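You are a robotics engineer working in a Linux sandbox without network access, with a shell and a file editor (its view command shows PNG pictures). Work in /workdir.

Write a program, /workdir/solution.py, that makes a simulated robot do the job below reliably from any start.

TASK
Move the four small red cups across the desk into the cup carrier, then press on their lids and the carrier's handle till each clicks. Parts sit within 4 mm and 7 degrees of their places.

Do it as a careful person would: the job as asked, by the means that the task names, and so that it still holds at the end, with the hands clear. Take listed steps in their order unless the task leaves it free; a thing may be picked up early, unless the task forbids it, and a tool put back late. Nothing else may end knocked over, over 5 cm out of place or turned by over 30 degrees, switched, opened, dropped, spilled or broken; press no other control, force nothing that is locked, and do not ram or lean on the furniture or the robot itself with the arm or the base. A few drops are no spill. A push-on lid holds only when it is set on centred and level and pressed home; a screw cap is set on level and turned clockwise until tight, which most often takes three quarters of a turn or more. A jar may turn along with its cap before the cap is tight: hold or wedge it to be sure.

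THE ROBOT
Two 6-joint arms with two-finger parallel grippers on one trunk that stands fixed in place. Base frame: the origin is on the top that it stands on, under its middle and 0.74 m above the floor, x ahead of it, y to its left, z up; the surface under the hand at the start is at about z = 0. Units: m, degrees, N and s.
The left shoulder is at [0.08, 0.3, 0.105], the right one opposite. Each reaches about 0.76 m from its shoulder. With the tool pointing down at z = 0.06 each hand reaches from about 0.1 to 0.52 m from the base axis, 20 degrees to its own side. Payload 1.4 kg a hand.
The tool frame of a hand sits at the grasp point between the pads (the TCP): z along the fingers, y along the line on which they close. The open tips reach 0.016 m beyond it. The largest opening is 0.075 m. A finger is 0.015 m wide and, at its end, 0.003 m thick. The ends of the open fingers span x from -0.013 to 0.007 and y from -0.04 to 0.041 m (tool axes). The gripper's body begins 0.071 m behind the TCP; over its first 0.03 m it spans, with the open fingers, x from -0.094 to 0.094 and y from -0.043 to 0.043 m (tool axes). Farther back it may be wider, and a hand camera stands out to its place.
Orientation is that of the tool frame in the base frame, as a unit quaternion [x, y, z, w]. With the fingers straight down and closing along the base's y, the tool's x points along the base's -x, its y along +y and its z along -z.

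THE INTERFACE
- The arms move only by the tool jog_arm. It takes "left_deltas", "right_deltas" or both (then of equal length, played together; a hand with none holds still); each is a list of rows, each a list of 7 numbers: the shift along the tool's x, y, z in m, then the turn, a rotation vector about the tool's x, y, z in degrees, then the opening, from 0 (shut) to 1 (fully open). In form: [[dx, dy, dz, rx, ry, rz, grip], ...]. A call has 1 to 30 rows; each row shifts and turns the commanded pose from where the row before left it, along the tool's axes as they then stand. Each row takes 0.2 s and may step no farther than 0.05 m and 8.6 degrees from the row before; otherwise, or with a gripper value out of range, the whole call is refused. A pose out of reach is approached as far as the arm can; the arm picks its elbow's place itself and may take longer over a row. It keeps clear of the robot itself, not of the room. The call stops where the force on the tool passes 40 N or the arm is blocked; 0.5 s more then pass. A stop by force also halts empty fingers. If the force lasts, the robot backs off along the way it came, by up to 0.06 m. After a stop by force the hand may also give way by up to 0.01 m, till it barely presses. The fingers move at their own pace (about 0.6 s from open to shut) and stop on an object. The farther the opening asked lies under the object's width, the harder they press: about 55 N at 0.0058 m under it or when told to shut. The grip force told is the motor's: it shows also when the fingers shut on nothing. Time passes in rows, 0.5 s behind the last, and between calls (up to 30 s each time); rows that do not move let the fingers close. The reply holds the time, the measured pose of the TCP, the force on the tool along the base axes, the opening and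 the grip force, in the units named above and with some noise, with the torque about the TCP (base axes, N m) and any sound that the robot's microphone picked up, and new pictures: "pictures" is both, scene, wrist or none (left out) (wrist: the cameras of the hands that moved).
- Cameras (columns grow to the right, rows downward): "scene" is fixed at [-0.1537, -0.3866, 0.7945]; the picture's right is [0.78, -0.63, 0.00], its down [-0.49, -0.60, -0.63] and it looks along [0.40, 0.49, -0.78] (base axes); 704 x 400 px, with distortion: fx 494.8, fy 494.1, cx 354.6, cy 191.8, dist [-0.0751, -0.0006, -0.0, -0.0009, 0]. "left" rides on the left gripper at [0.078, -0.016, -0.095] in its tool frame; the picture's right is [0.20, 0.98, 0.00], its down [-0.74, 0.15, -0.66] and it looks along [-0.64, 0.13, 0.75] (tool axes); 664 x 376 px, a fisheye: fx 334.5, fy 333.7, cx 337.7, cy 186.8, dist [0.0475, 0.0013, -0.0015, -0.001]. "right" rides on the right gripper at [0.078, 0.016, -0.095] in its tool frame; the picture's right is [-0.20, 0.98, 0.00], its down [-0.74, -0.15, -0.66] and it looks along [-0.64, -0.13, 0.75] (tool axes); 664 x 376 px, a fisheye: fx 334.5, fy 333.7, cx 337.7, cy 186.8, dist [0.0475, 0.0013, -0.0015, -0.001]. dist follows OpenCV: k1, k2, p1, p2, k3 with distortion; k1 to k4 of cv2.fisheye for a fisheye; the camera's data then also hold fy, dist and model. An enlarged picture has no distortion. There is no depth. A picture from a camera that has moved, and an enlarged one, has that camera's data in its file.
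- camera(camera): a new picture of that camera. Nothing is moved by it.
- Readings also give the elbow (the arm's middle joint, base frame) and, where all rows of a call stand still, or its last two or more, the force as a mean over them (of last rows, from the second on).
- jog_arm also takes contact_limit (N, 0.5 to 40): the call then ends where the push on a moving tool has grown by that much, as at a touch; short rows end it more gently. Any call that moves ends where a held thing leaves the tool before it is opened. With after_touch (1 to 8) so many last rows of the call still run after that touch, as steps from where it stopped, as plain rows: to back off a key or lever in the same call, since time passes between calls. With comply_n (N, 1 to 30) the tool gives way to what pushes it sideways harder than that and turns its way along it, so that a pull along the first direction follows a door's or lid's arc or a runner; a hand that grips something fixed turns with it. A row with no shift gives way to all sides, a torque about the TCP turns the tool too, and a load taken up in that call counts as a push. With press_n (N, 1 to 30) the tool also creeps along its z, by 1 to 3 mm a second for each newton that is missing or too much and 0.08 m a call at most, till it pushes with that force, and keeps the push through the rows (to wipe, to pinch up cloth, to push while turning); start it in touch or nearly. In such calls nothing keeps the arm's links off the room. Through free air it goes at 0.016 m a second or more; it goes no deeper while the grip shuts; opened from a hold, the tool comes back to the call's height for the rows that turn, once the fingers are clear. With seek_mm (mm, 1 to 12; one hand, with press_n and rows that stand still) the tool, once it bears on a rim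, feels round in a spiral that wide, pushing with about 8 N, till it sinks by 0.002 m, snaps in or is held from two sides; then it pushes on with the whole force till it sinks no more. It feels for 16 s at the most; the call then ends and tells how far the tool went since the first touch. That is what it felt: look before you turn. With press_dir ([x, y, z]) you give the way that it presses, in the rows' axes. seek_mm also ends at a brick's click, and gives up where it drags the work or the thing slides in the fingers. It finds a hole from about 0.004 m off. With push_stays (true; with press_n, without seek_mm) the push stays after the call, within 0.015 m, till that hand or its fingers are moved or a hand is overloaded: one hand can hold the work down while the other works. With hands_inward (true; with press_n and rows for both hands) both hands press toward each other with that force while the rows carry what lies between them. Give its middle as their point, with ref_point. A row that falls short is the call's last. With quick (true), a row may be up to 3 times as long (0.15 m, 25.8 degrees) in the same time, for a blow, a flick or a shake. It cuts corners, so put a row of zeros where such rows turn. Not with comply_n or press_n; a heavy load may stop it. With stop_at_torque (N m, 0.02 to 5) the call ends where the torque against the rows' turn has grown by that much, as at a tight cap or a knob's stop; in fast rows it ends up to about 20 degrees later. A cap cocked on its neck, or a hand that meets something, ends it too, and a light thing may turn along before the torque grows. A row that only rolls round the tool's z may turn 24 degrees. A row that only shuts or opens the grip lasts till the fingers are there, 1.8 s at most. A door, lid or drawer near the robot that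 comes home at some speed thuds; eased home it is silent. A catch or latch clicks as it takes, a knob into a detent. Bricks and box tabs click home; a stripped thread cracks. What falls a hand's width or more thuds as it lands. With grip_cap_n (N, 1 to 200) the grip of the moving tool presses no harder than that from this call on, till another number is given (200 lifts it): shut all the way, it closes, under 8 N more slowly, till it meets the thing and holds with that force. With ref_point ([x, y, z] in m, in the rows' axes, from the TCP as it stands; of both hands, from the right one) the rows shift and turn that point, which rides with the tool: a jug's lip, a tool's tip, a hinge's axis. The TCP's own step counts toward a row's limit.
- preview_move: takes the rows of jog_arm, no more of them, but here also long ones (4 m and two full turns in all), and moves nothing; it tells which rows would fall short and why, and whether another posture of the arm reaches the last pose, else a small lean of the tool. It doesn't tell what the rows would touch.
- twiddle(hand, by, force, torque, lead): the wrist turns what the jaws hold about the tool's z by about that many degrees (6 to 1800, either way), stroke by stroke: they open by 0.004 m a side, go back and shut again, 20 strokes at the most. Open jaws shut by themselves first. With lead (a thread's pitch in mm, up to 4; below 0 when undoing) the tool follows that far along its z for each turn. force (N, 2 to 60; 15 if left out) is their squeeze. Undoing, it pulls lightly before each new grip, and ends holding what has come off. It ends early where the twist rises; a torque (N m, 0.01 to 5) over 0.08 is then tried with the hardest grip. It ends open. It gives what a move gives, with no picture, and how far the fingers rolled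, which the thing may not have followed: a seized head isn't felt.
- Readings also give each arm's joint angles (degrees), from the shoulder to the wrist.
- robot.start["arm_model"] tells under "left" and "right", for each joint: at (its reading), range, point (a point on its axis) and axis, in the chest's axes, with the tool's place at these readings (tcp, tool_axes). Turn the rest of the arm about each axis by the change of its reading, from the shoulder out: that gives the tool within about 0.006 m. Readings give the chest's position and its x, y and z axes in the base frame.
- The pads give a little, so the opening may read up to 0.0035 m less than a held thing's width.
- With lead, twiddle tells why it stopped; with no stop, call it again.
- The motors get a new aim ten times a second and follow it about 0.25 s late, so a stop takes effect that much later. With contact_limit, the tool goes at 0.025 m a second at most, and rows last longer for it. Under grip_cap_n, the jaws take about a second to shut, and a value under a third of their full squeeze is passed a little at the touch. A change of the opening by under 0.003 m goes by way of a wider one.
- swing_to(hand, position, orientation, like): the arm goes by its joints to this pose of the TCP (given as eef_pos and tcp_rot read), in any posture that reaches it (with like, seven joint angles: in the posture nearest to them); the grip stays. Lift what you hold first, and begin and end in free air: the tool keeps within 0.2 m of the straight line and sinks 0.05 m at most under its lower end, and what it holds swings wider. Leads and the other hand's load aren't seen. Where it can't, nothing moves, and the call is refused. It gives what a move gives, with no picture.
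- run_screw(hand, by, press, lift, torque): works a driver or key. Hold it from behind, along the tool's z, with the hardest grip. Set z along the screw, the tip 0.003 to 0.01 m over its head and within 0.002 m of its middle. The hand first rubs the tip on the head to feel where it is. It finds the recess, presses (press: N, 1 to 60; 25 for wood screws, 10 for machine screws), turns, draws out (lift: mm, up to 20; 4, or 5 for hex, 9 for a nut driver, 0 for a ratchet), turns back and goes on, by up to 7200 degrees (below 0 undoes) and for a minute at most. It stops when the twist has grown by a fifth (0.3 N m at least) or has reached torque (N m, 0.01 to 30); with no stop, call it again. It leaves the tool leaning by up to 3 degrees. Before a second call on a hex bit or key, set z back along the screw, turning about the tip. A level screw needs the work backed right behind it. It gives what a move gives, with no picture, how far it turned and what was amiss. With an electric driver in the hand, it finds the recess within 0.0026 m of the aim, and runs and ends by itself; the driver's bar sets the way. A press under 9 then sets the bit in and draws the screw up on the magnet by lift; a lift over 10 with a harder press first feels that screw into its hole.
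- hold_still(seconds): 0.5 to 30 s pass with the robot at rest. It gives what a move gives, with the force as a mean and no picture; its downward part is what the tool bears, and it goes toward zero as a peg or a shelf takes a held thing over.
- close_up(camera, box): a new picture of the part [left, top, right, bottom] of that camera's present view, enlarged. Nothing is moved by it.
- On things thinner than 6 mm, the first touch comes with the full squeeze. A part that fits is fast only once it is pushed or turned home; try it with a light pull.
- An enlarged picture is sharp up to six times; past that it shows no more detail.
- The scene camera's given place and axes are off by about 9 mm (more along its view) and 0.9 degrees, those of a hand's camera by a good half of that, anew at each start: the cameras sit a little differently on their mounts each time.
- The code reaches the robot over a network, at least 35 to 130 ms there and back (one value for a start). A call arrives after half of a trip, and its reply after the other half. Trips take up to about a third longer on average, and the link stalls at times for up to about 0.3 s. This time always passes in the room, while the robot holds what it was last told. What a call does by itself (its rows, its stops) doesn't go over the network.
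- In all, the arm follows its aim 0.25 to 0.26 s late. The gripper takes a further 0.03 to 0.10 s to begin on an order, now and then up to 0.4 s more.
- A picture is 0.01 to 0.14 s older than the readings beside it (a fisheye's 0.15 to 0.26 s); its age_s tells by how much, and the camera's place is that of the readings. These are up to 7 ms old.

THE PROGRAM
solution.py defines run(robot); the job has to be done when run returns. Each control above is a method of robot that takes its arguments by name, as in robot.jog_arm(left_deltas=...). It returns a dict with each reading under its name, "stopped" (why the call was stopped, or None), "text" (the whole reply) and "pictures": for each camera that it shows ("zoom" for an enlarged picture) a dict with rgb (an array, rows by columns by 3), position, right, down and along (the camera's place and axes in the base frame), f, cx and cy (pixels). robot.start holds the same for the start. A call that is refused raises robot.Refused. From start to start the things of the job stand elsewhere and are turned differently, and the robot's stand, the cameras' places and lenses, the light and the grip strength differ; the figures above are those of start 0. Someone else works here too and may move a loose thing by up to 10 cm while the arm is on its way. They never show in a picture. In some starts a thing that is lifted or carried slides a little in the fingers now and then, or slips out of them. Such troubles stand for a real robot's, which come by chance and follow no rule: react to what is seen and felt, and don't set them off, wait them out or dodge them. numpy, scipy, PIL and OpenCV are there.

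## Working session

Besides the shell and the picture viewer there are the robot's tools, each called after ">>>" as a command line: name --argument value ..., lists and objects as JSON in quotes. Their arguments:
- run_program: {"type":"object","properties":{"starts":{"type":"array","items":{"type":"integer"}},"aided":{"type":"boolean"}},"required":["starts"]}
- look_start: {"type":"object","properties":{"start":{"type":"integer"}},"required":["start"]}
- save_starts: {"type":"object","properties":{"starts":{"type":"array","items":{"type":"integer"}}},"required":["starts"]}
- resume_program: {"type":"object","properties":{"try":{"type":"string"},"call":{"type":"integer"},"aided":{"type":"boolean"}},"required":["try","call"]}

Start 0 reads:
time: 0.0
left_eef_pos: [0.3972, 0.2953, 0.1138]
left_tcp_rot: [-0.003, 1.0, -0.007, 0.001]
left_contact_force: [0.3, 0.5, 0.3]
left_moment: [-0.03, 0.01, 0.01]
left_finger_gap: 0.075
left_gripper_force: 0.1
left_joint angles: [0.3, 24.3, 0.0, 77.6, 78.0, 89.2, 0.7]
left_elbow: [0.188, 0.2989, 0.346]
right_eef_pos: [0.3977, -0.2955, 0.1218]
right_tcp_rot: [-0.003, 1.0, 0.005, -0.011]
right_contact_force: [0.2, 0.2, 0.2]
right_moment: [0.04, -0.01, 0.01]
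right_finger_gap: 0.075
right_gripper_force: 0.0
right_joint angles: [0.5, 25.9, 0.0, 73.6, 81.8, 89.4, 0.2]
right_elbow: [0.195, -0.2989, 0.342]
chest position: [0.0002, 0.0002, 0.1051]
chest axes: [[1.0, 0.0, 0.0], [0.0, 1.0, 0.0], [0.0, 0.0, 1.0]]
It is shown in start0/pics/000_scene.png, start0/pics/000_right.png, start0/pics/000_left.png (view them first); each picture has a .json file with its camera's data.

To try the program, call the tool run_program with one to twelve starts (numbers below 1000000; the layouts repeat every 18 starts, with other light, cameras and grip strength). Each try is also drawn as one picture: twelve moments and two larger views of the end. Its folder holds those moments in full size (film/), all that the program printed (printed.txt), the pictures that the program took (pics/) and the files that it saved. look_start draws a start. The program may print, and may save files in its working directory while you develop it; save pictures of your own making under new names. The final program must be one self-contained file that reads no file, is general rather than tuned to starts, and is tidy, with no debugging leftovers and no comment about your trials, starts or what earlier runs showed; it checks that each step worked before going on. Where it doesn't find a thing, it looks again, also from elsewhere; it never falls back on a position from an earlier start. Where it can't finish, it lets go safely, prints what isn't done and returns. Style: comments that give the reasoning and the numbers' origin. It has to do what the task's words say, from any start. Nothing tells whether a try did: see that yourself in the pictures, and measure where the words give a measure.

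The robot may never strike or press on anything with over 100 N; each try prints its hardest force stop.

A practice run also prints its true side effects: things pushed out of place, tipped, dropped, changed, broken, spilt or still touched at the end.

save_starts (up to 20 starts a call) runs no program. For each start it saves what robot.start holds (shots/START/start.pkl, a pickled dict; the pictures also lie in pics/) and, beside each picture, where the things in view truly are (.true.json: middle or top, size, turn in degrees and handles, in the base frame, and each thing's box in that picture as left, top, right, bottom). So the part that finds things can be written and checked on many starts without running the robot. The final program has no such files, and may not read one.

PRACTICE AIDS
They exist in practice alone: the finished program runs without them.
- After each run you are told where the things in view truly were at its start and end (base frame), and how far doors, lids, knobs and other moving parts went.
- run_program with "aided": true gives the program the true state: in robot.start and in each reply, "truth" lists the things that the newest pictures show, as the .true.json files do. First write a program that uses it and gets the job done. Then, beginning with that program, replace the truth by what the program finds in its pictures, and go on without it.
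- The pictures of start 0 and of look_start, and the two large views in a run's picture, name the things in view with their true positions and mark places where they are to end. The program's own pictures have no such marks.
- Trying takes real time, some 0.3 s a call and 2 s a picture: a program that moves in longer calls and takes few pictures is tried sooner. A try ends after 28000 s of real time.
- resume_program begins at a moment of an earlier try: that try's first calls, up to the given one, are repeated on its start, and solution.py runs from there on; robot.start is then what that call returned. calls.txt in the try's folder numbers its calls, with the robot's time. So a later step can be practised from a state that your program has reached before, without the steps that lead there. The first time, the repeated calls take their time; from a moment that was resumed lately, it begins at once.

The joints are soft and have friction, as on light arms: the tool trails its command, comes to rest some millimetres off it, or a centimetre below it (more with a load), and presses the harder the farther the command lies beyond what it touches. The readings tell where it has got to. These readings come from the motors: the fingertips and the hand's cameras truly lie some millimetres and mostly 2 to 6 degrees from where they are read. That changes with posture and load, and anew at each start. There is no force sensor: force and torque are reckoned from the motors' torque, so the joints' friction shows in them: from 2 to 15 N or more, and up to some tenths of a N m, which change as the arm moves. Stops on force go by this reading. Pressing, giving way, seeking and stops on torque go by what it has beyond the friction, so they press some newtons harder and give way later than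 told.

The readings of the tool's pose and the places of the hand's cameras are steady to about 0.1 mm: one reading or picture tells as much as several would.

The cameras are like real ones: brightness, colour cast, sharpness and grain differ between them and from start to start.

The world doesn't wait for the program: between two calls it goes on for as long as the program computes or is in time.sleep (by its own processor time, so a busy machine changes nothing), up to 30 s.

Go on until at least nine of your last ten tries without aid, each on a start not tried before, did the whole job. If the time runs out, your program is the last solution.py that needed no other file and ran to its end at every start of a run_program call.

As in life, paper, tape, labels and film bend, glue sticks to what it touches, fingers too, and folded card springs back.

```bash
cd /workdir; ls -laR . | head -50; cat start0/pics/*.json; nproc; free -g; python3 -c "import cv2, numpy, scipy; print(cv2.__version__, numpy.__version__, scipy.__version__)"
```

```text
.:
total 16
drwxr-xr-x  4 agent agent 4096 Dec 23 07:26 .
drwxr-xr-x 22 root  root  4096 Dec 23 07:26 ..
drwxr-xr-x  2 agent agent 4096 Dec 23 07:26 pics
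drwxr-xr-x  3 agent agent 4096 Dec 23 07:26 start0

./pics:
total 8
drwxr-xr-x 2 agent agent 4096 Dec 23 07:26 .
drwxr-xr-x 4 agent agent 4096 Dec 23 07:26 ..

./start0:
total 12
drwxr-xr-x 3 agent agent 4096 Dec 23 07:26 .
drwxr-xr-x 4 agent agent 4096 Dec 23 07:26 ..
drwxr-xr-x 2 agent agent 4096 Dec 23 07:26 pics

./start0/pics:
total 1128
drwxr-xr-x 2 agent agent   4096 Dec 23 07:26 .
drwxr-xr-x 3 agent agent   4096 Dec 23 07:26 ..
-rw-r--r-- 1 agent agent    273 Jan  1  1970 000_left.json
-rw-r--r-- 1 agent agent 363195 Jan  1  1970 000_left.png
-rw-r--r-- 1 agent agent    275 Jan  1  1970 000_right.json
-rw-r--r-- 1 agent agent 351679 Jan  1  1970 000_right.png
-rw-r--r-- 1 agent agent    278 Jan  1  1970 000_scene.json
-rw-r--r-- 1 agent agent 414646 Jan  1  1970 000_scene.png
{"position": [0.3194, 0.2795, 0.2088], "right": [-0.2091, 0.9778, -0.0138], "down": [0.736, 0.1667, 0.6562], "along": [0.644, 0.1271, -0.7544], "f": 334.5, "cx": 337.7, "cy": 186.8, "fy": 333.7, "dist": [0.0475, 0.0013, -0.0015, -0.001], "model": "fisheye", "age_s": 0.229}{"position": [0.3222, -0.2809, 0.2188], "right": [0.1976, 0.9803, 0.0053], "down": [0.7536, -0.1553, 0.6386], "along": [0.6268, -0.1222, -0.7695], "f": 334.5, "cx": 337.7, "cy": 186.8, "fy": 333.7, "dist": [0.0475, 0.0013, -0.0015, -0.001], "model": "fisheye", "age_s": 0.24}{"position": [-0.1537, -0.3866, 0.7945], "right": [0.7768, -0.6297, 0.0], "down": [-0.4887, -0.6029, -0.6306], "along": [0.3971, 0.4898, -0.7761], "f": 494.8, "cx": 354.6, "cy": 191.8, "fy": 494.1, "dist": [-0.0751, -0.0006, -0.0, -0.0009, 0], "model": "radial", "age_s": 0.123}2
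               total        used        free      shared  buff/cache   available
Mem:               3           0           3           0           0           3
Swap:              0           0           0
4.12.0 2.3.5 1.16.1
```

View /workdir/start0/pics/000_scene.png

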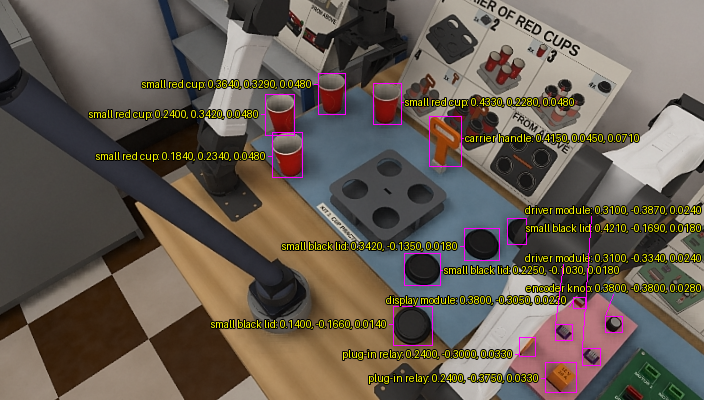

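View /workdir/start0/pics/000_right.png

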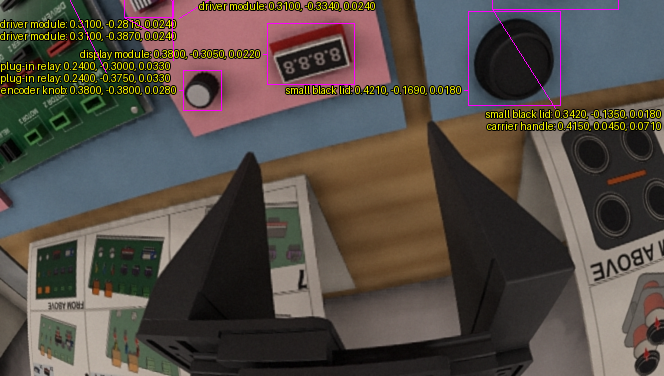

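View /workdir/start0/pics/000_left.png

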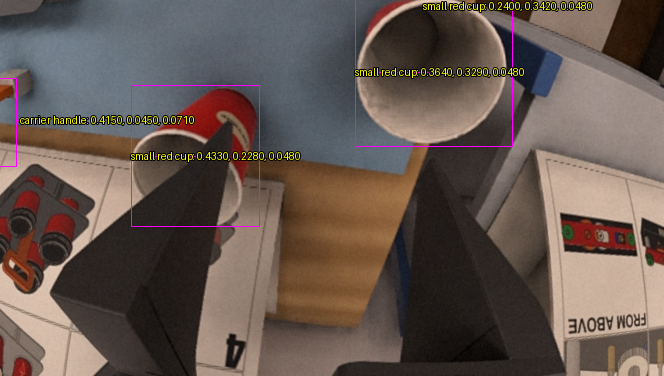

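>>> save_starts --starts '[0,1,2,3,4,5,6,7,8,9,10,11,12,13,14,15,16,17]'

```text
shots/0: start.pkl, pics/000_scene.true.json, pics/000_right.true.json, pics/000_left.true.json
shots/1: start.pkl, pics/000_scene.true.json, pics/000_right.true.json, pics/000_left.true.json
shots/2: start.pkl, pics/000_scene.true.json, pics/000_right.true.json, pics/000_left.true.json
shots/3: start.pkl, pics/000_scene.true.json, pics/000_right.true.json, pics/000_left.true.json
shots/4: start.pkl, pics/000_scene.true.json, pics/000_right.true.json, pics/000_left.true.json
shots/5: start.pkl, pics/000_scene.true.json, pics/000_right.true.json, pics/000_left.true.json
shots/6: start.pkl, pics/000_scene.true.json, pics/000_right.true.json, pics/000_left.true.json
shots/7: start.pkl, pics/000_scene.true.json, pics/000_right.true.json, pics/000_left.true.json
shots/8: start.pkl, pics/000_scene.true.json, pics/000_right.true.json, pics/000_left.true.json
shots/9: start.pkl, pics/000_scene.true.json, pics/000_right.true.json, pics/000_left.true.json
shots/10: start.pkl, pics/000_scene.true.json, pics/000_right.true.json, pics/000_left.true.json
shots/11: start.pkl, pics/000_scene.true.json, pics/000_right.true.json, pics/000_left.true.json
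shots/12: start.pkl, pics/000_scene.true.json, pics/000_right.true.json, pics/000_left.true.json
shots/13: start.pkl, pics/000_scene.true.json, pics/000_right.true.json, pics/000_left.true.json
shots/14: start.pkl, pics/000_scene.true.json, pics/000_right.true.json, pics/000_left.true.json
shots/15: start.pkl, pics/000_scene.true.json, pics/000_right.true.json, pics/000_left.true.json
shots/16: start.pkl, pics/000_scene.true.json, pics/000_right.true.json, pics/000_left.true.json
shots/17: start.pkl, pics/000_scene.true.json, pics/000_right.true.json, pics/000_left.true.json
```

>>> look_start --start 1

```text
time: 0.0
left_eef_pos: [0.3979, 0.2945, 0.1151]
left_tcp_rot: [-0.002, 1.0, -0.005, -0.006]
left_contact_force: [-0.7, -0.7, 0.2]
left_moment: [0.0, 0.01, -0.01]
left_finger_gap: 0.0751
left_gripper_force: 0.1
left_joint angles: [0.5, 25.2, 0.0, 76.1, 79.4, 89.4, 0.7]
left_elbow: [0.192, 0.299, 0.344]
right_eef_pos: [0.398, -0.2951, 0.1225]
right_tcp_rot: [0.004, 1.0, 0.004, -0.01]
right_contact_force: [0.5, -0.5, -0.4]
right_moment: [0.03, -0.03, -0.02]
right_finger_gap: 0.0751
right_gripper_force: 0.0
right_joint angles: [0.5, 25.9, 0.0, 73.5, 81.8, 89.6, 0.9]
right_elbow: [0.195, -0.2991, 0.343]
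chest position: [-0.0, 0.0, 0.1049]
chest axes: [[1.0, 0.0, 0.0], [0.0, 1.0, 0.0], [0.0, 0.0, 1.0]]
pictures: runs/002_start1/pics/000_scene.png, runs/002_start1/pics/000_right.png, runs/002_start1/pics/000_left.png
```

```bash
cd /workdir; ls shots/0 shots/0/pics; cat shots/0/pics/000_scene.true.json; python3 -c "
import pickle
d=pickle.load(open('shots/0/start.pkl','rb'))
for k,v in d.items():
    if k=='pictures':
        for c,p in v.items(): print(c,{a:(b if a!='rgb' else b.shape) for a,b in p.items()})
    else: print(k,repr(v))
"
```

```text
shots/0:
pics
start.pkl

shots/0/pics:
000_left.json
000_left.png
000_left.true.json
000_right.json
000_right.png
000_right.true.json
000_scene.json
000_scene.png
000_scene.true.json
{"time_s": 0.0, "things": [{"name": "small red cup", "centre": [0.364, 0.329, 0.048], "size": [0.057, 0.056, 0.076], "yaw": -179.0, "tilt": 0, "foot_top_z": [0.01, 0.086], "box": [318, 73, 345, 114]}, {"name": "small red cup", "centre": [0.433, 0.228, 0.048], "size": [0.057, 0.056, 0.076], "yaw": -141.0, "tilt": 0, "foot_top_z": [0.01, 0.086], "box": [373, 83, 401, 124]}, {"name": "small red cup", "centre": [0.24, 0.342, 0.048], "size": [0.057, 0.056, 0.076], "yaw": 104.0, "tilt": 0, "foot_top_z": [0.01, 0.086], "box": [265, 94, 294, 135]}, {"name": "small red cup", "centre": [0.184, 0.234, 0.048], "size": [0.057, 0.056, 0.076], "yaw": -112.0, "tilt": 0, "foot_top_z": [0.01, 0.086], "box": [272, 132, 302, 177]}, {"name": "small black lid", "centre": [0.421, -0.169, 0.018], "size": [0.062, 0.062, 0.015], "yaw": -93.0, "tilt": 0, "foot_top_z": [0.01, 0.025], "box": [507, 218, 526, 244]}, {"name": "small black lid", "centre": [0.342, -0.135, 0.018], "size": [0.062, 0.062, 0.015], "yaw": -178.0, "tilt": 0, "foot_top_z": [0.01, 0.025], "box": [464, 228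, 499, 260]}, {"name": "small black lid", "centre": [0.225, -0.103, 0.018], "size": [0.062, 0.062, 0.015], "yaw": -90.0, "tilt": 0, "foot_top_z": [0.01, 0.025], "box": [404, 253, 440, 285]}, {"name": "small black lid", "centre": [0.14, -0.166, 0.014], "size": [0.062, 0.062, 0.015], "yaw": -106.0, "tilt": 11, "foot_top_z": [-0.001, 0.029], "box": [393, 306, 432, 345]}, {"name": "carrier handle", "centre": [0.415, 0.045, 0.071], "size": [0.072, 0.007, 0.118], "yaw": -90.0, "tilt": 0, "foot_top_z": [0.012, 0.13], "box": [429, 116, 461, 166]}, {"name": "display module", "centre": [0.38, -0.305, 0.022], "size": [0.046, 0.026, 0.02], "yaw": -90.0, "tilt": 0, "foot_top_z": [0.013, 0.032], "box": [573, 297, 586, 308]}, {"name": "encoder knob", "centre": [0.38, -0.38, 0.028], "size": [0.02, 0.02, 0.016], "yaw": -90.0, "tilt": 0, "foot_top_z": [0.02, 0.036], "box": [605, 316, 622, 332]}, {"name": "driver module", "centre": [0.31, -0.281, 0.024], "size": [0.021, 0.016, 0.022], "yaw": -90.0, "tilt": 0, "foot_top_z": [0.013, 0.035]}, {"name": "driver module", "centre": [0.31, -0.334, 0.024], "size": [0.021, 0.016, 0.022], "yaw": -90.0, "tilt": 0, "foot_top_z": [0.013, 0.035], "box": [555, 324, 572, 340]}, {"name": "driver module", "centre": [0.31, -0.387, 0.024], "size": [0.021, 0.016, 0.022], "yaw": -90.0, "tilt": 0, "foot_top_z": [0.013, 0.035], "box": [582, 348, 600, 365]}, {"name": "plug-in relay", "centre": [0.24, -0.3, 0.033], "size": [0.027, 0.021, 0.042], "yaw": -90.0, "tilt": 0, "foot_top_z": [0.013, 0.054], "box": [519, 337, 535, 356]}, {"name": "plug-in relay", "centre": [0.24, -0.375, 0.033], "size": [0.027, 0.021, 0.042], "yaw": -90.0, "tilt": 0, "foot_top_z": [0.013, 0.054], "box": [545, 362, 576, 392]}]}stopped None
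text 'time: 0.0\nleft_eef_pos: [0.3972, 0.2953, 0.1138]\nleft_tcp_rot: [-0.003, 1.0, -0.007, 0.001]\nleft_contact_force: [0.3, 0.5, 0.3]\nleft_moment: [-0.03, 0.01, 0.01]\nleft_finger_gap: 0.075\nleft_gripper_force: 0.1\nleft_joint angles: [0.3, 24.3, 0.0, 77.6, 78.0, 89.2, 0.7]\nleft_elbow: [0.188, 0.2989, 0.346]\nright_eef_pos: [0.3977, -0.2955, 0.1218]\nright_tcp_rot: [-0.003, 1.0, 0.005, -0.011]\nright_contact_force: [0.2, 0.2, 0.2]\nright_moment: [0.04, -0.01, 0.01]\nright_finger_gap: 0.075\nright_gripper_force: 0.0\nright_joint angles: [0.5, 25.9, 0.0, 73.6, 81.8, 89.4, 0.2]\nright_elbow: [0.195, -0.2989, 0.342]\nchest position: [0.0002, 0.0002, 0.1051]\nchest axes: [[1.0, 0.0, 0.0], [0.0, 1.0, 0.0], [0.0, 0.0, 1.0]]'
time 0.0
left_eef_pos [0.3972, 0.2953, 0.1138]
left_tcp_rot [-0.003, 1.0, -0.007, 0.001]
left_contact_force [0.3, 0.5, 0.3]
left_moment [-0.03, 0.01, 0.01]
left_finger_gap 0.075
left_gripper_force 0.1
left_joint angles [0.3, 24.3, 0.0, 77.6, 78.0, 89.2, 0.7]
left_elbow [0.188, 0.2989, 0.346]
right_eef_pos [0.3977, -0.2955, 0.1218]
right_tcp_rot [-0.003, 1.0, 0.005, -0.011]
right_contact_force [0.2, 0.2, 0.2]
right_moment [0.04, -0.01, 0.01]
right_finger_gap 0.075
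right_gripper_force 0.0
right_joint angles [0.5, 25.9, 0.0, 73.6, 81.8, 89.4, 0.2]
right_elbow [0.195, -0.2989, 0.342]
chest position [0.0002, 0.0002, 0.1051]
chest axes [[1.0, 0.0, 0.0], [0.0, 1.0, 0.0], [0.0, 0.0, 1.0]]
scene {'position': array([-0.1537, -0.3866,  0.7945]), 'right': array([ 0.7768, -0.6297,  0.    ]), 'down': array([-0.4887, -0.6029, -0.6306]), 'along': array([ 0.3971,  0.4898, -0.7761]), 'f': 494.8, 'cx': 354.6, 'cy': 191.8, 'fy': 494.1, 'dist': array([-0.0751, -0.0006, -0.    , -0.0009,  0.    ]), 'model': 'radial', 'age_s': 0.123, 'rgb': (400, 704, 3)}
right {'position': array([ 0.3222, -0.2809,  0.2188]), 'right': array([0.1976, 0.9803, 0.0053]), 'down': array([ 0.7536, -0.1553,  0.6386]), 'along': array([ 0.6268, -0.1222, -0.7695]), 'f': 334.5, 'cx': 337.7, 'cy': 186.8, 'fy': 333.7, 'dist': array([ 0.0475,  0.0013, -0.0015, -0.001 ]), 'model': 'fisheye', 'age_s': 0.24, 'rgb': (376, 664, 3)}
left {'position': array([0.3194, 0.2795, 0.2088]), 'right': array([-0.2091,  0.9778, -0.0138]), 'down': array([0.736 , 0.1667, 0.6562]), 'along': array([ 0.644 ,  0.1271, -0.7544]), 'f': 334.5, 'cx': 337.7, 'cy': 186.8, 'fy': 333.7, 'dist': array([ 0.0475,  0.0013, -0.0015, -0.001 ]), 'model': 'fisheye', 'age_s': 0.229, 'rgb': (376, 664, 3)}
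arm_model {'left': {'at': [0.33, 24.26, 0.0, 77.58, 78.01, 89.25, 0.67], 'range': [[-148.0, 173.0], [-88.0, 118.0], [0.0, 0.0], [2.0, 175.0], [-88.0, 88.0], [2.0, 178.0], [-118.0, 118.0]], 'point': [[0.06, 0.3, -0.0409], [0.08, 0.2999, 0.0], [0.08, 0.2999, 0.0], [0.1885, 0.2992, 0.2407], [0.4406, 0.2978, 0.2491], [0.4803, 0.2976, 0.1752], [0.4408, 0.2973, 0.1398]], 'axis': [[0.0, 0.0, -1.0], [0.0058, 1.0, 0.0], [0.0, 0.0, 0.0], [0.0058, 1.0, 0.0], [0.0058, 1.0, 0.0], [1.0, -0.0058, 0.0024], [-0.0024, 0.0132, 0.9999]], 'slides': [False, False, False, False, False, False, False], 'tcp': [0.3972, 0.2953, 0.0087], 'tool_axes': [[-1.0, -0.006, -0.0023], [-0.0059, 0.9999, -0.0132], [0.0024, -0.0132, -0.9999]]}, 'right': {'at': [0.46, 25.92, 0.0, 73.58, 81.75, 89.41, 0.15], 'range': [[-148.0, 173.0], [-88.0, 118.0], [0.0, 0.0], [2.0, 175.0], [-88.0, 88.0], [2.0, 178.0], [-118.0, 118.0]], 'point': [[0.06, -0.3, -0.0409], [0.08, -0.2998, 0.0], [0.08, -0.2998, 0.0], [0.1954, -0.2989, 0.2375], [0.4469, -0.2969, 0.2562], [0.4848, -0.2966, 0.1814], [0.4445, -0.2966, 0.1469]], 'axis': [[0.0, 0.0, 1.0], [-0.008, 1.0, 0.0], [0.0, 0.0, 0.0], [-0.008, 1.0, 0.0], [-0.008, 1.0, 0.0], [-0.9997, -0.008, 0.0219], [-0.0219, 0.0101, -0.9997]], 'slides': [False, False, False, False, False, False, False], 'tcp': [0.3977, -0.2955, 0.0169], 'tool_axes': [[-0.9997, -0.0053, 0.0219], [-0.0051, 0.9999, 0.0102], [-0.0219, 0.0101, -0.9997]]}}
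```

View /workdir/runs/002_start1/pics/000_scene.png

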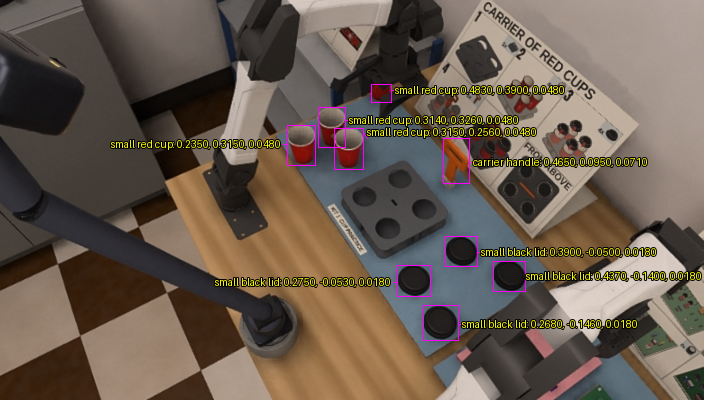

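```bash
cd /workdir; mkdir -p dev; cat > dev/mont.py <<'E'
import cv2, numpy as np, json, pickle
for k in range(3):
    ims=[cv2.cvtColor(pickle.load(open(f'shots/{s}/start.pkl','rb'))['pictures']['scene']['rgb'],cv2.COLOR_RGB2BGR) for s in range(6*k,6*k+6)]
    for i,im in enumerate(ims): cv2.putText(im,str(6*k+i),(10,30),0,1,(0,255,255),2)
    cv2.imwrite(f'dev/m{k}.png',np.vstack([np.hstack(ims[2*i:2*i+2]) for i in range(3)]))
for s in range(18):
    T={}
    for c in ['scene','left','right']:
        for t in json.load(open(f'shots/{s}/pics/000_{c}.true.json'))['things']:
            T[(t['name'],tuple(t['centre']))]=t
    d=pickle.load(open(f'shots/{s}/start.pkl','rb'))
    print(s, d['pictures']['scene']['position'], d['left_eef_pos'], d['right_eef_pos'])
    for n in ['small red cup','small black lid','carrier handle']:
        print('  ',n,[(t['centre'],t['tilt'])+((t['yaw'],) if 'han' in n else ()) for t in T.values() if t['name']==n])
    print('  ',set(t['name'] for t in T.values())-{'small red cup','small black lid','carrier handle'})
E
python3 dev/mont.py
```

```text
0 [-0.1537 -0.3866  0.7945] [0.3972, 0.2953, 0.1138] [0.3977, -0.2955, 0.1218]
   small red cup [([0.364, 0.329, 0.048], 0), ([0.433, 0.228, 0.048], 0), ([0.24, 0.342, 0.048], 0), ([0.184, 0.234, 0.048], 0)]
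   small black lid [([0.421, -0.169, 0.018], 0), ([0.342, -0.135, 0.018], 0), ([0.225, -0.103, 0.018], 0), ([0.14, -0.166, 0.014], 11)]
   carrier handle [([0.415, 0.045, 0.071], 0, -90.0)]
   {'driver module', 'display module', 'encoder knob', 'plug-in relay'}
1 [-0.0539 -0.3574  0.9242] [0.3979, 0.2945, 0.1151] [0.398, -0.2951, 0.1225]
   small red cup [([0.483, 0.39, 0.048], 0), ([0.314, 0.326, 0.048], 0), ([0.235, 0.315, 0.048], 0), ([0.315, 0.256, 0.048], 0)]
   small black lid [([0.39, -0.05, 0.018], 0), ([0.437, -0.14, 0.018], 0), ([0.275, -0.053, 0.018], 0), ([0.268, -0.146, 0.018], 0)]
   carrier handle [([0.465, 0.095, 0.071], 0, -90.0)]
   {'driver module', 'display module', 'encoder knob', 'plug-in relay'}
2 [-0.0229 -0.4073  0.9084] [0.3972, 0.2937, 0.117] [0.3984, -0.2949, 0.1219]
   small red cup [([0.23, 0.302, 0.048], 0), ([0.438, 0.242, 0.048], 0), ([0.498, 0.38, 0.048], 0), ([0.334, 0.246, 0.048], 0)]
   small black lid [([0.445, -0.131, 0.018], 0), ([0.123, 0.027, 0.008], 0), ([0.275, -0.053, 0.018], 0), ([0.268, -0.146, 0.018], 0)]
   carrier handle [([0.465, 0.095, 0.071], 0, -90.0)]
   {'driver module', 'display module', 'encoder knob', 'plug-in relay'}
3 [-0.1238 -0.4011  0.765 ] [0.3972, 0.2942, 0.1143] [0.3985, -0.2956, 0.122]
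   small red cup [([0.381, 0.361, 0.048], 0), ([0.438, 0.242, 0.048], 0), ([0.251, 0.321, 0.048], 0), ([0.334, 0.246, 0.048], 0)]
   small black lid [([0.39, -0.05, 0.018], 0), ([0.385, -0.144, 0.018], 0), ([0.273, -0.136, 0.018], 0), ([0.128, -0.031, 0.008], 0)]
   carrier handle [([0.465, 0.095, 0.071], 0, -90.0)]
   {'driver module', 'display module', 'encoder knob', 'plug-in relay'}
4 [-0.0679 -0.4374  0.7771] [0.3972, 0.2942, 0.1148] [0.3977, -0.2961, 0.1223]
   small red cup [([0.455, 0.33, 0.048], 0), ([0.438, 0.242, 0.048], 0), ([0.241, 0.306, 0.048], 0), ([0.336, 0.366, 0.048], 0)]
   small black lid [([0.39, -0.05, 0.018], 0), ([0.439, -0.145, 0.018], 0), ([0.275, -0.053, 0.018], 0), ([0.296, -0.143, 0.018], 0)]
   carrier handle [([0.465, 0.095, 0.071], 0, -90.0)]
   {'driver module', 'display module', 'encoder knob', 'plug-in relay'}
5 [-0.0389 -0.1666  0.9722] [0.3972, 0.2941, 0.1142] [0.398, -0.2949, 0.1218]
   small red cup [([0.363, 0.319, 0.048], 0), ([0.388, 0.192, 0.048], 0), ([0.172, 0.223, 0.048], 0), ([0.267, 0.316, 0.048], 0)]
   small black lid [([0.321, -0.127, 0.018], 0), ([0.422, -0.202, 0.018], 0), ([0.225, -0.103, 0.018], 0), ([0.197, -0.192, 0.018], 0)]
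   carrier handle [([0.415, 0.045, 0.071], 0, -90.0)]
   {'driver module', 'display module', 'encoder knob', 'plug-in relay'}
6 [-0.1275 -0.3621  0.8932] [0.3982, 0.295, 0.1159] [0.3975, -0.2947, 0.1217]
   small red cup [([0.479, 0.36, 0.048], 0), ([0.375, 0.362, 0.048], 0), ([0.296, 0.391, 0.048], 0), ([0.251, 0.299, 0.048], 0)]
   small black lid [([0.39, -0.05, 0.018], 0), ([0.385, -0.144, 0.018], 0), ([0.153, -0.138, 0.008], 0), ([0.293, -0.152, 0.018], 0)]
   carrier handle [([0.465, 0.095, 0.071], 0, -90.0)]
   {'driver module', 'display module', 'encoder knob', 'plug-in relay'}
7 [-0.369  -1.0921  1.1057] [0.3977, 0.2944, 0.1146] [0.398, -0.2947, 0.1219]
   small red cup [([0.363, 0.336, 0.048], 0), ([0.488, 0.198, 0.048], 0), ([0.262, 0.333, 0.048], 0), ([0.473, 0.299, 0.048], 0)]
   small black lid [([0.445, -0.149, 0.018], 0), ([0.141, -0.085, 0.008], 0), ([0.275, -0.053, 0.018], 0), ([0.268, -0.146, 0.018], 0)]
   carrier handle [([0.465, 0.095, 0.071], 0, -90.0)]
   {'driver module', 'display module', 'encoder knob', 'plug-in relay'}
8 [-0.1575 -0.3784  0.8471] [0.3974, 0.2935, 0.1146] [0.3979, -0.2947, 0.122]
   small red cup [([0.423, 0.297, 0.048], 0), ([0.369, 0.211, 0.048], 0), ([0.248, 0.323, 0.048], 0), ([0.161, 0.207, 0.048], 0)]
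   small black lid [([0.34, -0.1, 0.018], 0), ([0.261, -0.21, 0.018], 0), ([0.172, -0.156, 0.018], 0), ([0.439, -0.038, 0.018], 0)]
   carrier handle [([0.415, 0.045, 0.071], 0, -90.0)]
   {'driver module', 'display module', 'encoder knob', 'plug-in relay'}
9 [-0.237 -0.44   0.685] [0.3983, 0.2943, 0.1143] [0.3983, -0.2942, 0.1216]
   small red cup [([0.497, 0.367, 0.048], 0), ([0.438, 0.242, 0.048], 0), ([0.328, 0.374, 0.048], 0), ([0.241, 0.269, 0.048], 0)]
   small black lid [([0.39, -0.05, 0.018], 0), ([0.435, -0.139, 0.018], 0), ([0.275, -0.053, 0.018], 0), ([0.121, -0.119, 0.008], 0)]
   carrier handle [([0.465, 0.095, 0.071], 0, -90.0)]
   {'driver module', 'display module', 'encoder knob', 'plug-in relay'}
10 [-0.1467 -0.347   0.8051] [0.3978, 0.2949, 0.115] [0.3985, -0.2954, 0.1218]
   small red cup [([0.363, 0.294, 0.048], 0), ([0.388, 0.192, 0.048], 0), ([0.278, 0.241, 0.048], 0), ([0.188, 0.304, 0.048], 0)]
   small black lid [([0.34, -0.1, 0.018], 0), ([0.418, -0.202, 0.018], 0), ([0.225, -0.103, 0.018], 0), ([0.218, -0.196, 0.018], 0)]
   carrier handle [([0.415, 0.045, 0.071], 0, -90.0)]
   {'driver module', 'display module', 'encoder knob', 'plug-in relay'}
11 [-0.0035 -0.0699  1.0058] [0.397, 0.2939, 0.1153] [0.3979, -0.2957, 0.1221]
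   small red cup [([0.491, 0.328, 0.048], 0), ([0.438, 0.192, 0.048], 0), ([0.339, 0.238, 0.048], 0), ([0.241, 0.271, 0.048], 0)]
   small black lid [([0.492, -0.196, 0.018], 0), ([0.379, -0.184, 0.018], 0), ([0.275, -0.103, 0.018], 0), ([0.187, -0.192, 0.013], 11)]
   carrier handle [([0.465, 0.045, 0.071], 0, -90.0)]
   {'driver module', 'display module', 'encoder knob', 'plug-in relay'}
12 [-0.5459 -0.766   1.3079] [0.3973, 0.2948, 0.1089] [0.3976, -0.2953, 0.1217]
   small red cup [([0.484, 0.334, 0.048], 0), ([0.45, 0.247, 0.048], 0), ([0.283, 0.334, 0.048], 0), ([0.354, 0.245, 0.048], 0)]
   small black lid [([0.39, -0.1, 0.018], 0), ([0.45, -0.186, 0.018], 0), ([0.3, -0.171, 0.018], 0), ([0.191, -0.127, 0.014], 12)]
   carrier handle [([0.465, 0.045, 0.071], 0, -90.0)]
   {'driver module', 'display module', 'encoder knob', 'plug-in relay'}
13 [-0.1959 -0.385   0.774 ] [0.3976, 0.2952, 0.1141] [0.3978, -0.2949, 0.1219]
   small red cup [([0.38, 0.321, 0.048], 0), ([0.388, 0.192, 0.048], 0), ([0.287, 0.224, 0.048], 0), ([0.195, 0.21, 0.048], 0)]
   small black lid [([0.34, -0.1, 0.018], 0), ([0.312, -0.198, 0.018], 0), ([0.225, -0.103, 0.018], 0), ([0.218, -0.196, 0.018], 0)]
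   carrier handle [([0.415, 0.045, 0.071], 0, -90.0)]
   {'driver module', 'display module', 'encoder knob', 'plug-in relay'}
14 [-0.1176 -0.4342  0.8354] [0.3976, 0.294, 0.1148] [0.3981, -0.2949, 0.1219]
   small red cup [([0.446, 0.32, 0.048], 0), ([0.22, 0.311, 0.048], 0), ([0.338, 0.332, 0.048], 0), ([0.334, 0.246, 0.048], 0)]
   small black lid [([0.469, -0.072, 0.018], 0), ([0.382, -0.076, 0.018], 0), ([0.161, -0.136, 0.008], 0), ([0.268, -0.146, 0.018], 0)]
   carrier handle [([0.465, 0.095, 0.071], 0, -90.0)]
   {'driver module', 'display module', 'encoder knob', 'plug-in relay'}
15 [-0.3283 -0.4613  1.1432] [0.3973, 0.2946, 0.1145] [0.3976, -0.2944, 0.122]
   small red cup [([0.414, 0.401, 0.048], 0), ([0.438, 0.292, 0.048], 0), ([0.29, 0.397, 0.048], 0), ([0.274, 0.305, 0.048], 0)]
   small black lid [([0.39, 0.0, 0.018], 0), ([0.413, -0.104, 0.018], 0), ([0.192, -0.023, 0.014], 12), ([0.302, -0.087, 0.018], 0)]
   carrier handle [([0.465, 0.145, 0.071], 0, -90.0)]
   {'driver module', 'display module', 'encoder knob', 'plug-in relay'}
16 [ 6.000e-04 -4.447e-01  8.677e-01] [0.4166, 0.2943, 0.1332] [0.3974, -0.295, 0.122]
   small red cup [([0.399, 0.481, 0.048], 0), ([0.388, 0.392, 0.048], 0), ([0.318, 0.481, 0.048], 0), ([0.173, 0.478, 0.048], 0)]
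   small black lid [([0.325, 0.064, 0.018], 0), ([0.429, 0.037, 0.018], 0), ([0.228, 0.018, 0.018], 0), ([0.022, 0.125, 0.008], 0)]
   carrier handle [([0.411, 0.245, 0.072], 5, -90.0)]
   {'controller kit board', 'encoder knob', 'driver module', 'controller main board', 'cup practice board', 'cup carrier', 'cup leaflet'}
17 [ 0.032  -0.1606  0.9633] [0.3979, 0.2943, 0.1145] [0.3983, -0.2948, 0.1219]
   small red cup [([0.455, 0.324, 0.048], 0), ([0.489, 0.239, 0.048], 0), ([0.279, 0.34, 0.048], 0), ([0.334, 0.246, 0.048], 0)]
   small black lid [([0.39, -0.05, 0.018], 0), ([0.338, -0.145, 0.018], 0), ([0.275, -0.053, 0.018], 0), ([0.137, -0.1, 0.008], 0)]
   carrier handle [([0.465, 0.095, 0.071], 0, -90.0)]
   {'driver module', 'display module', 'encoder knob', 'plug-in relay'}
```

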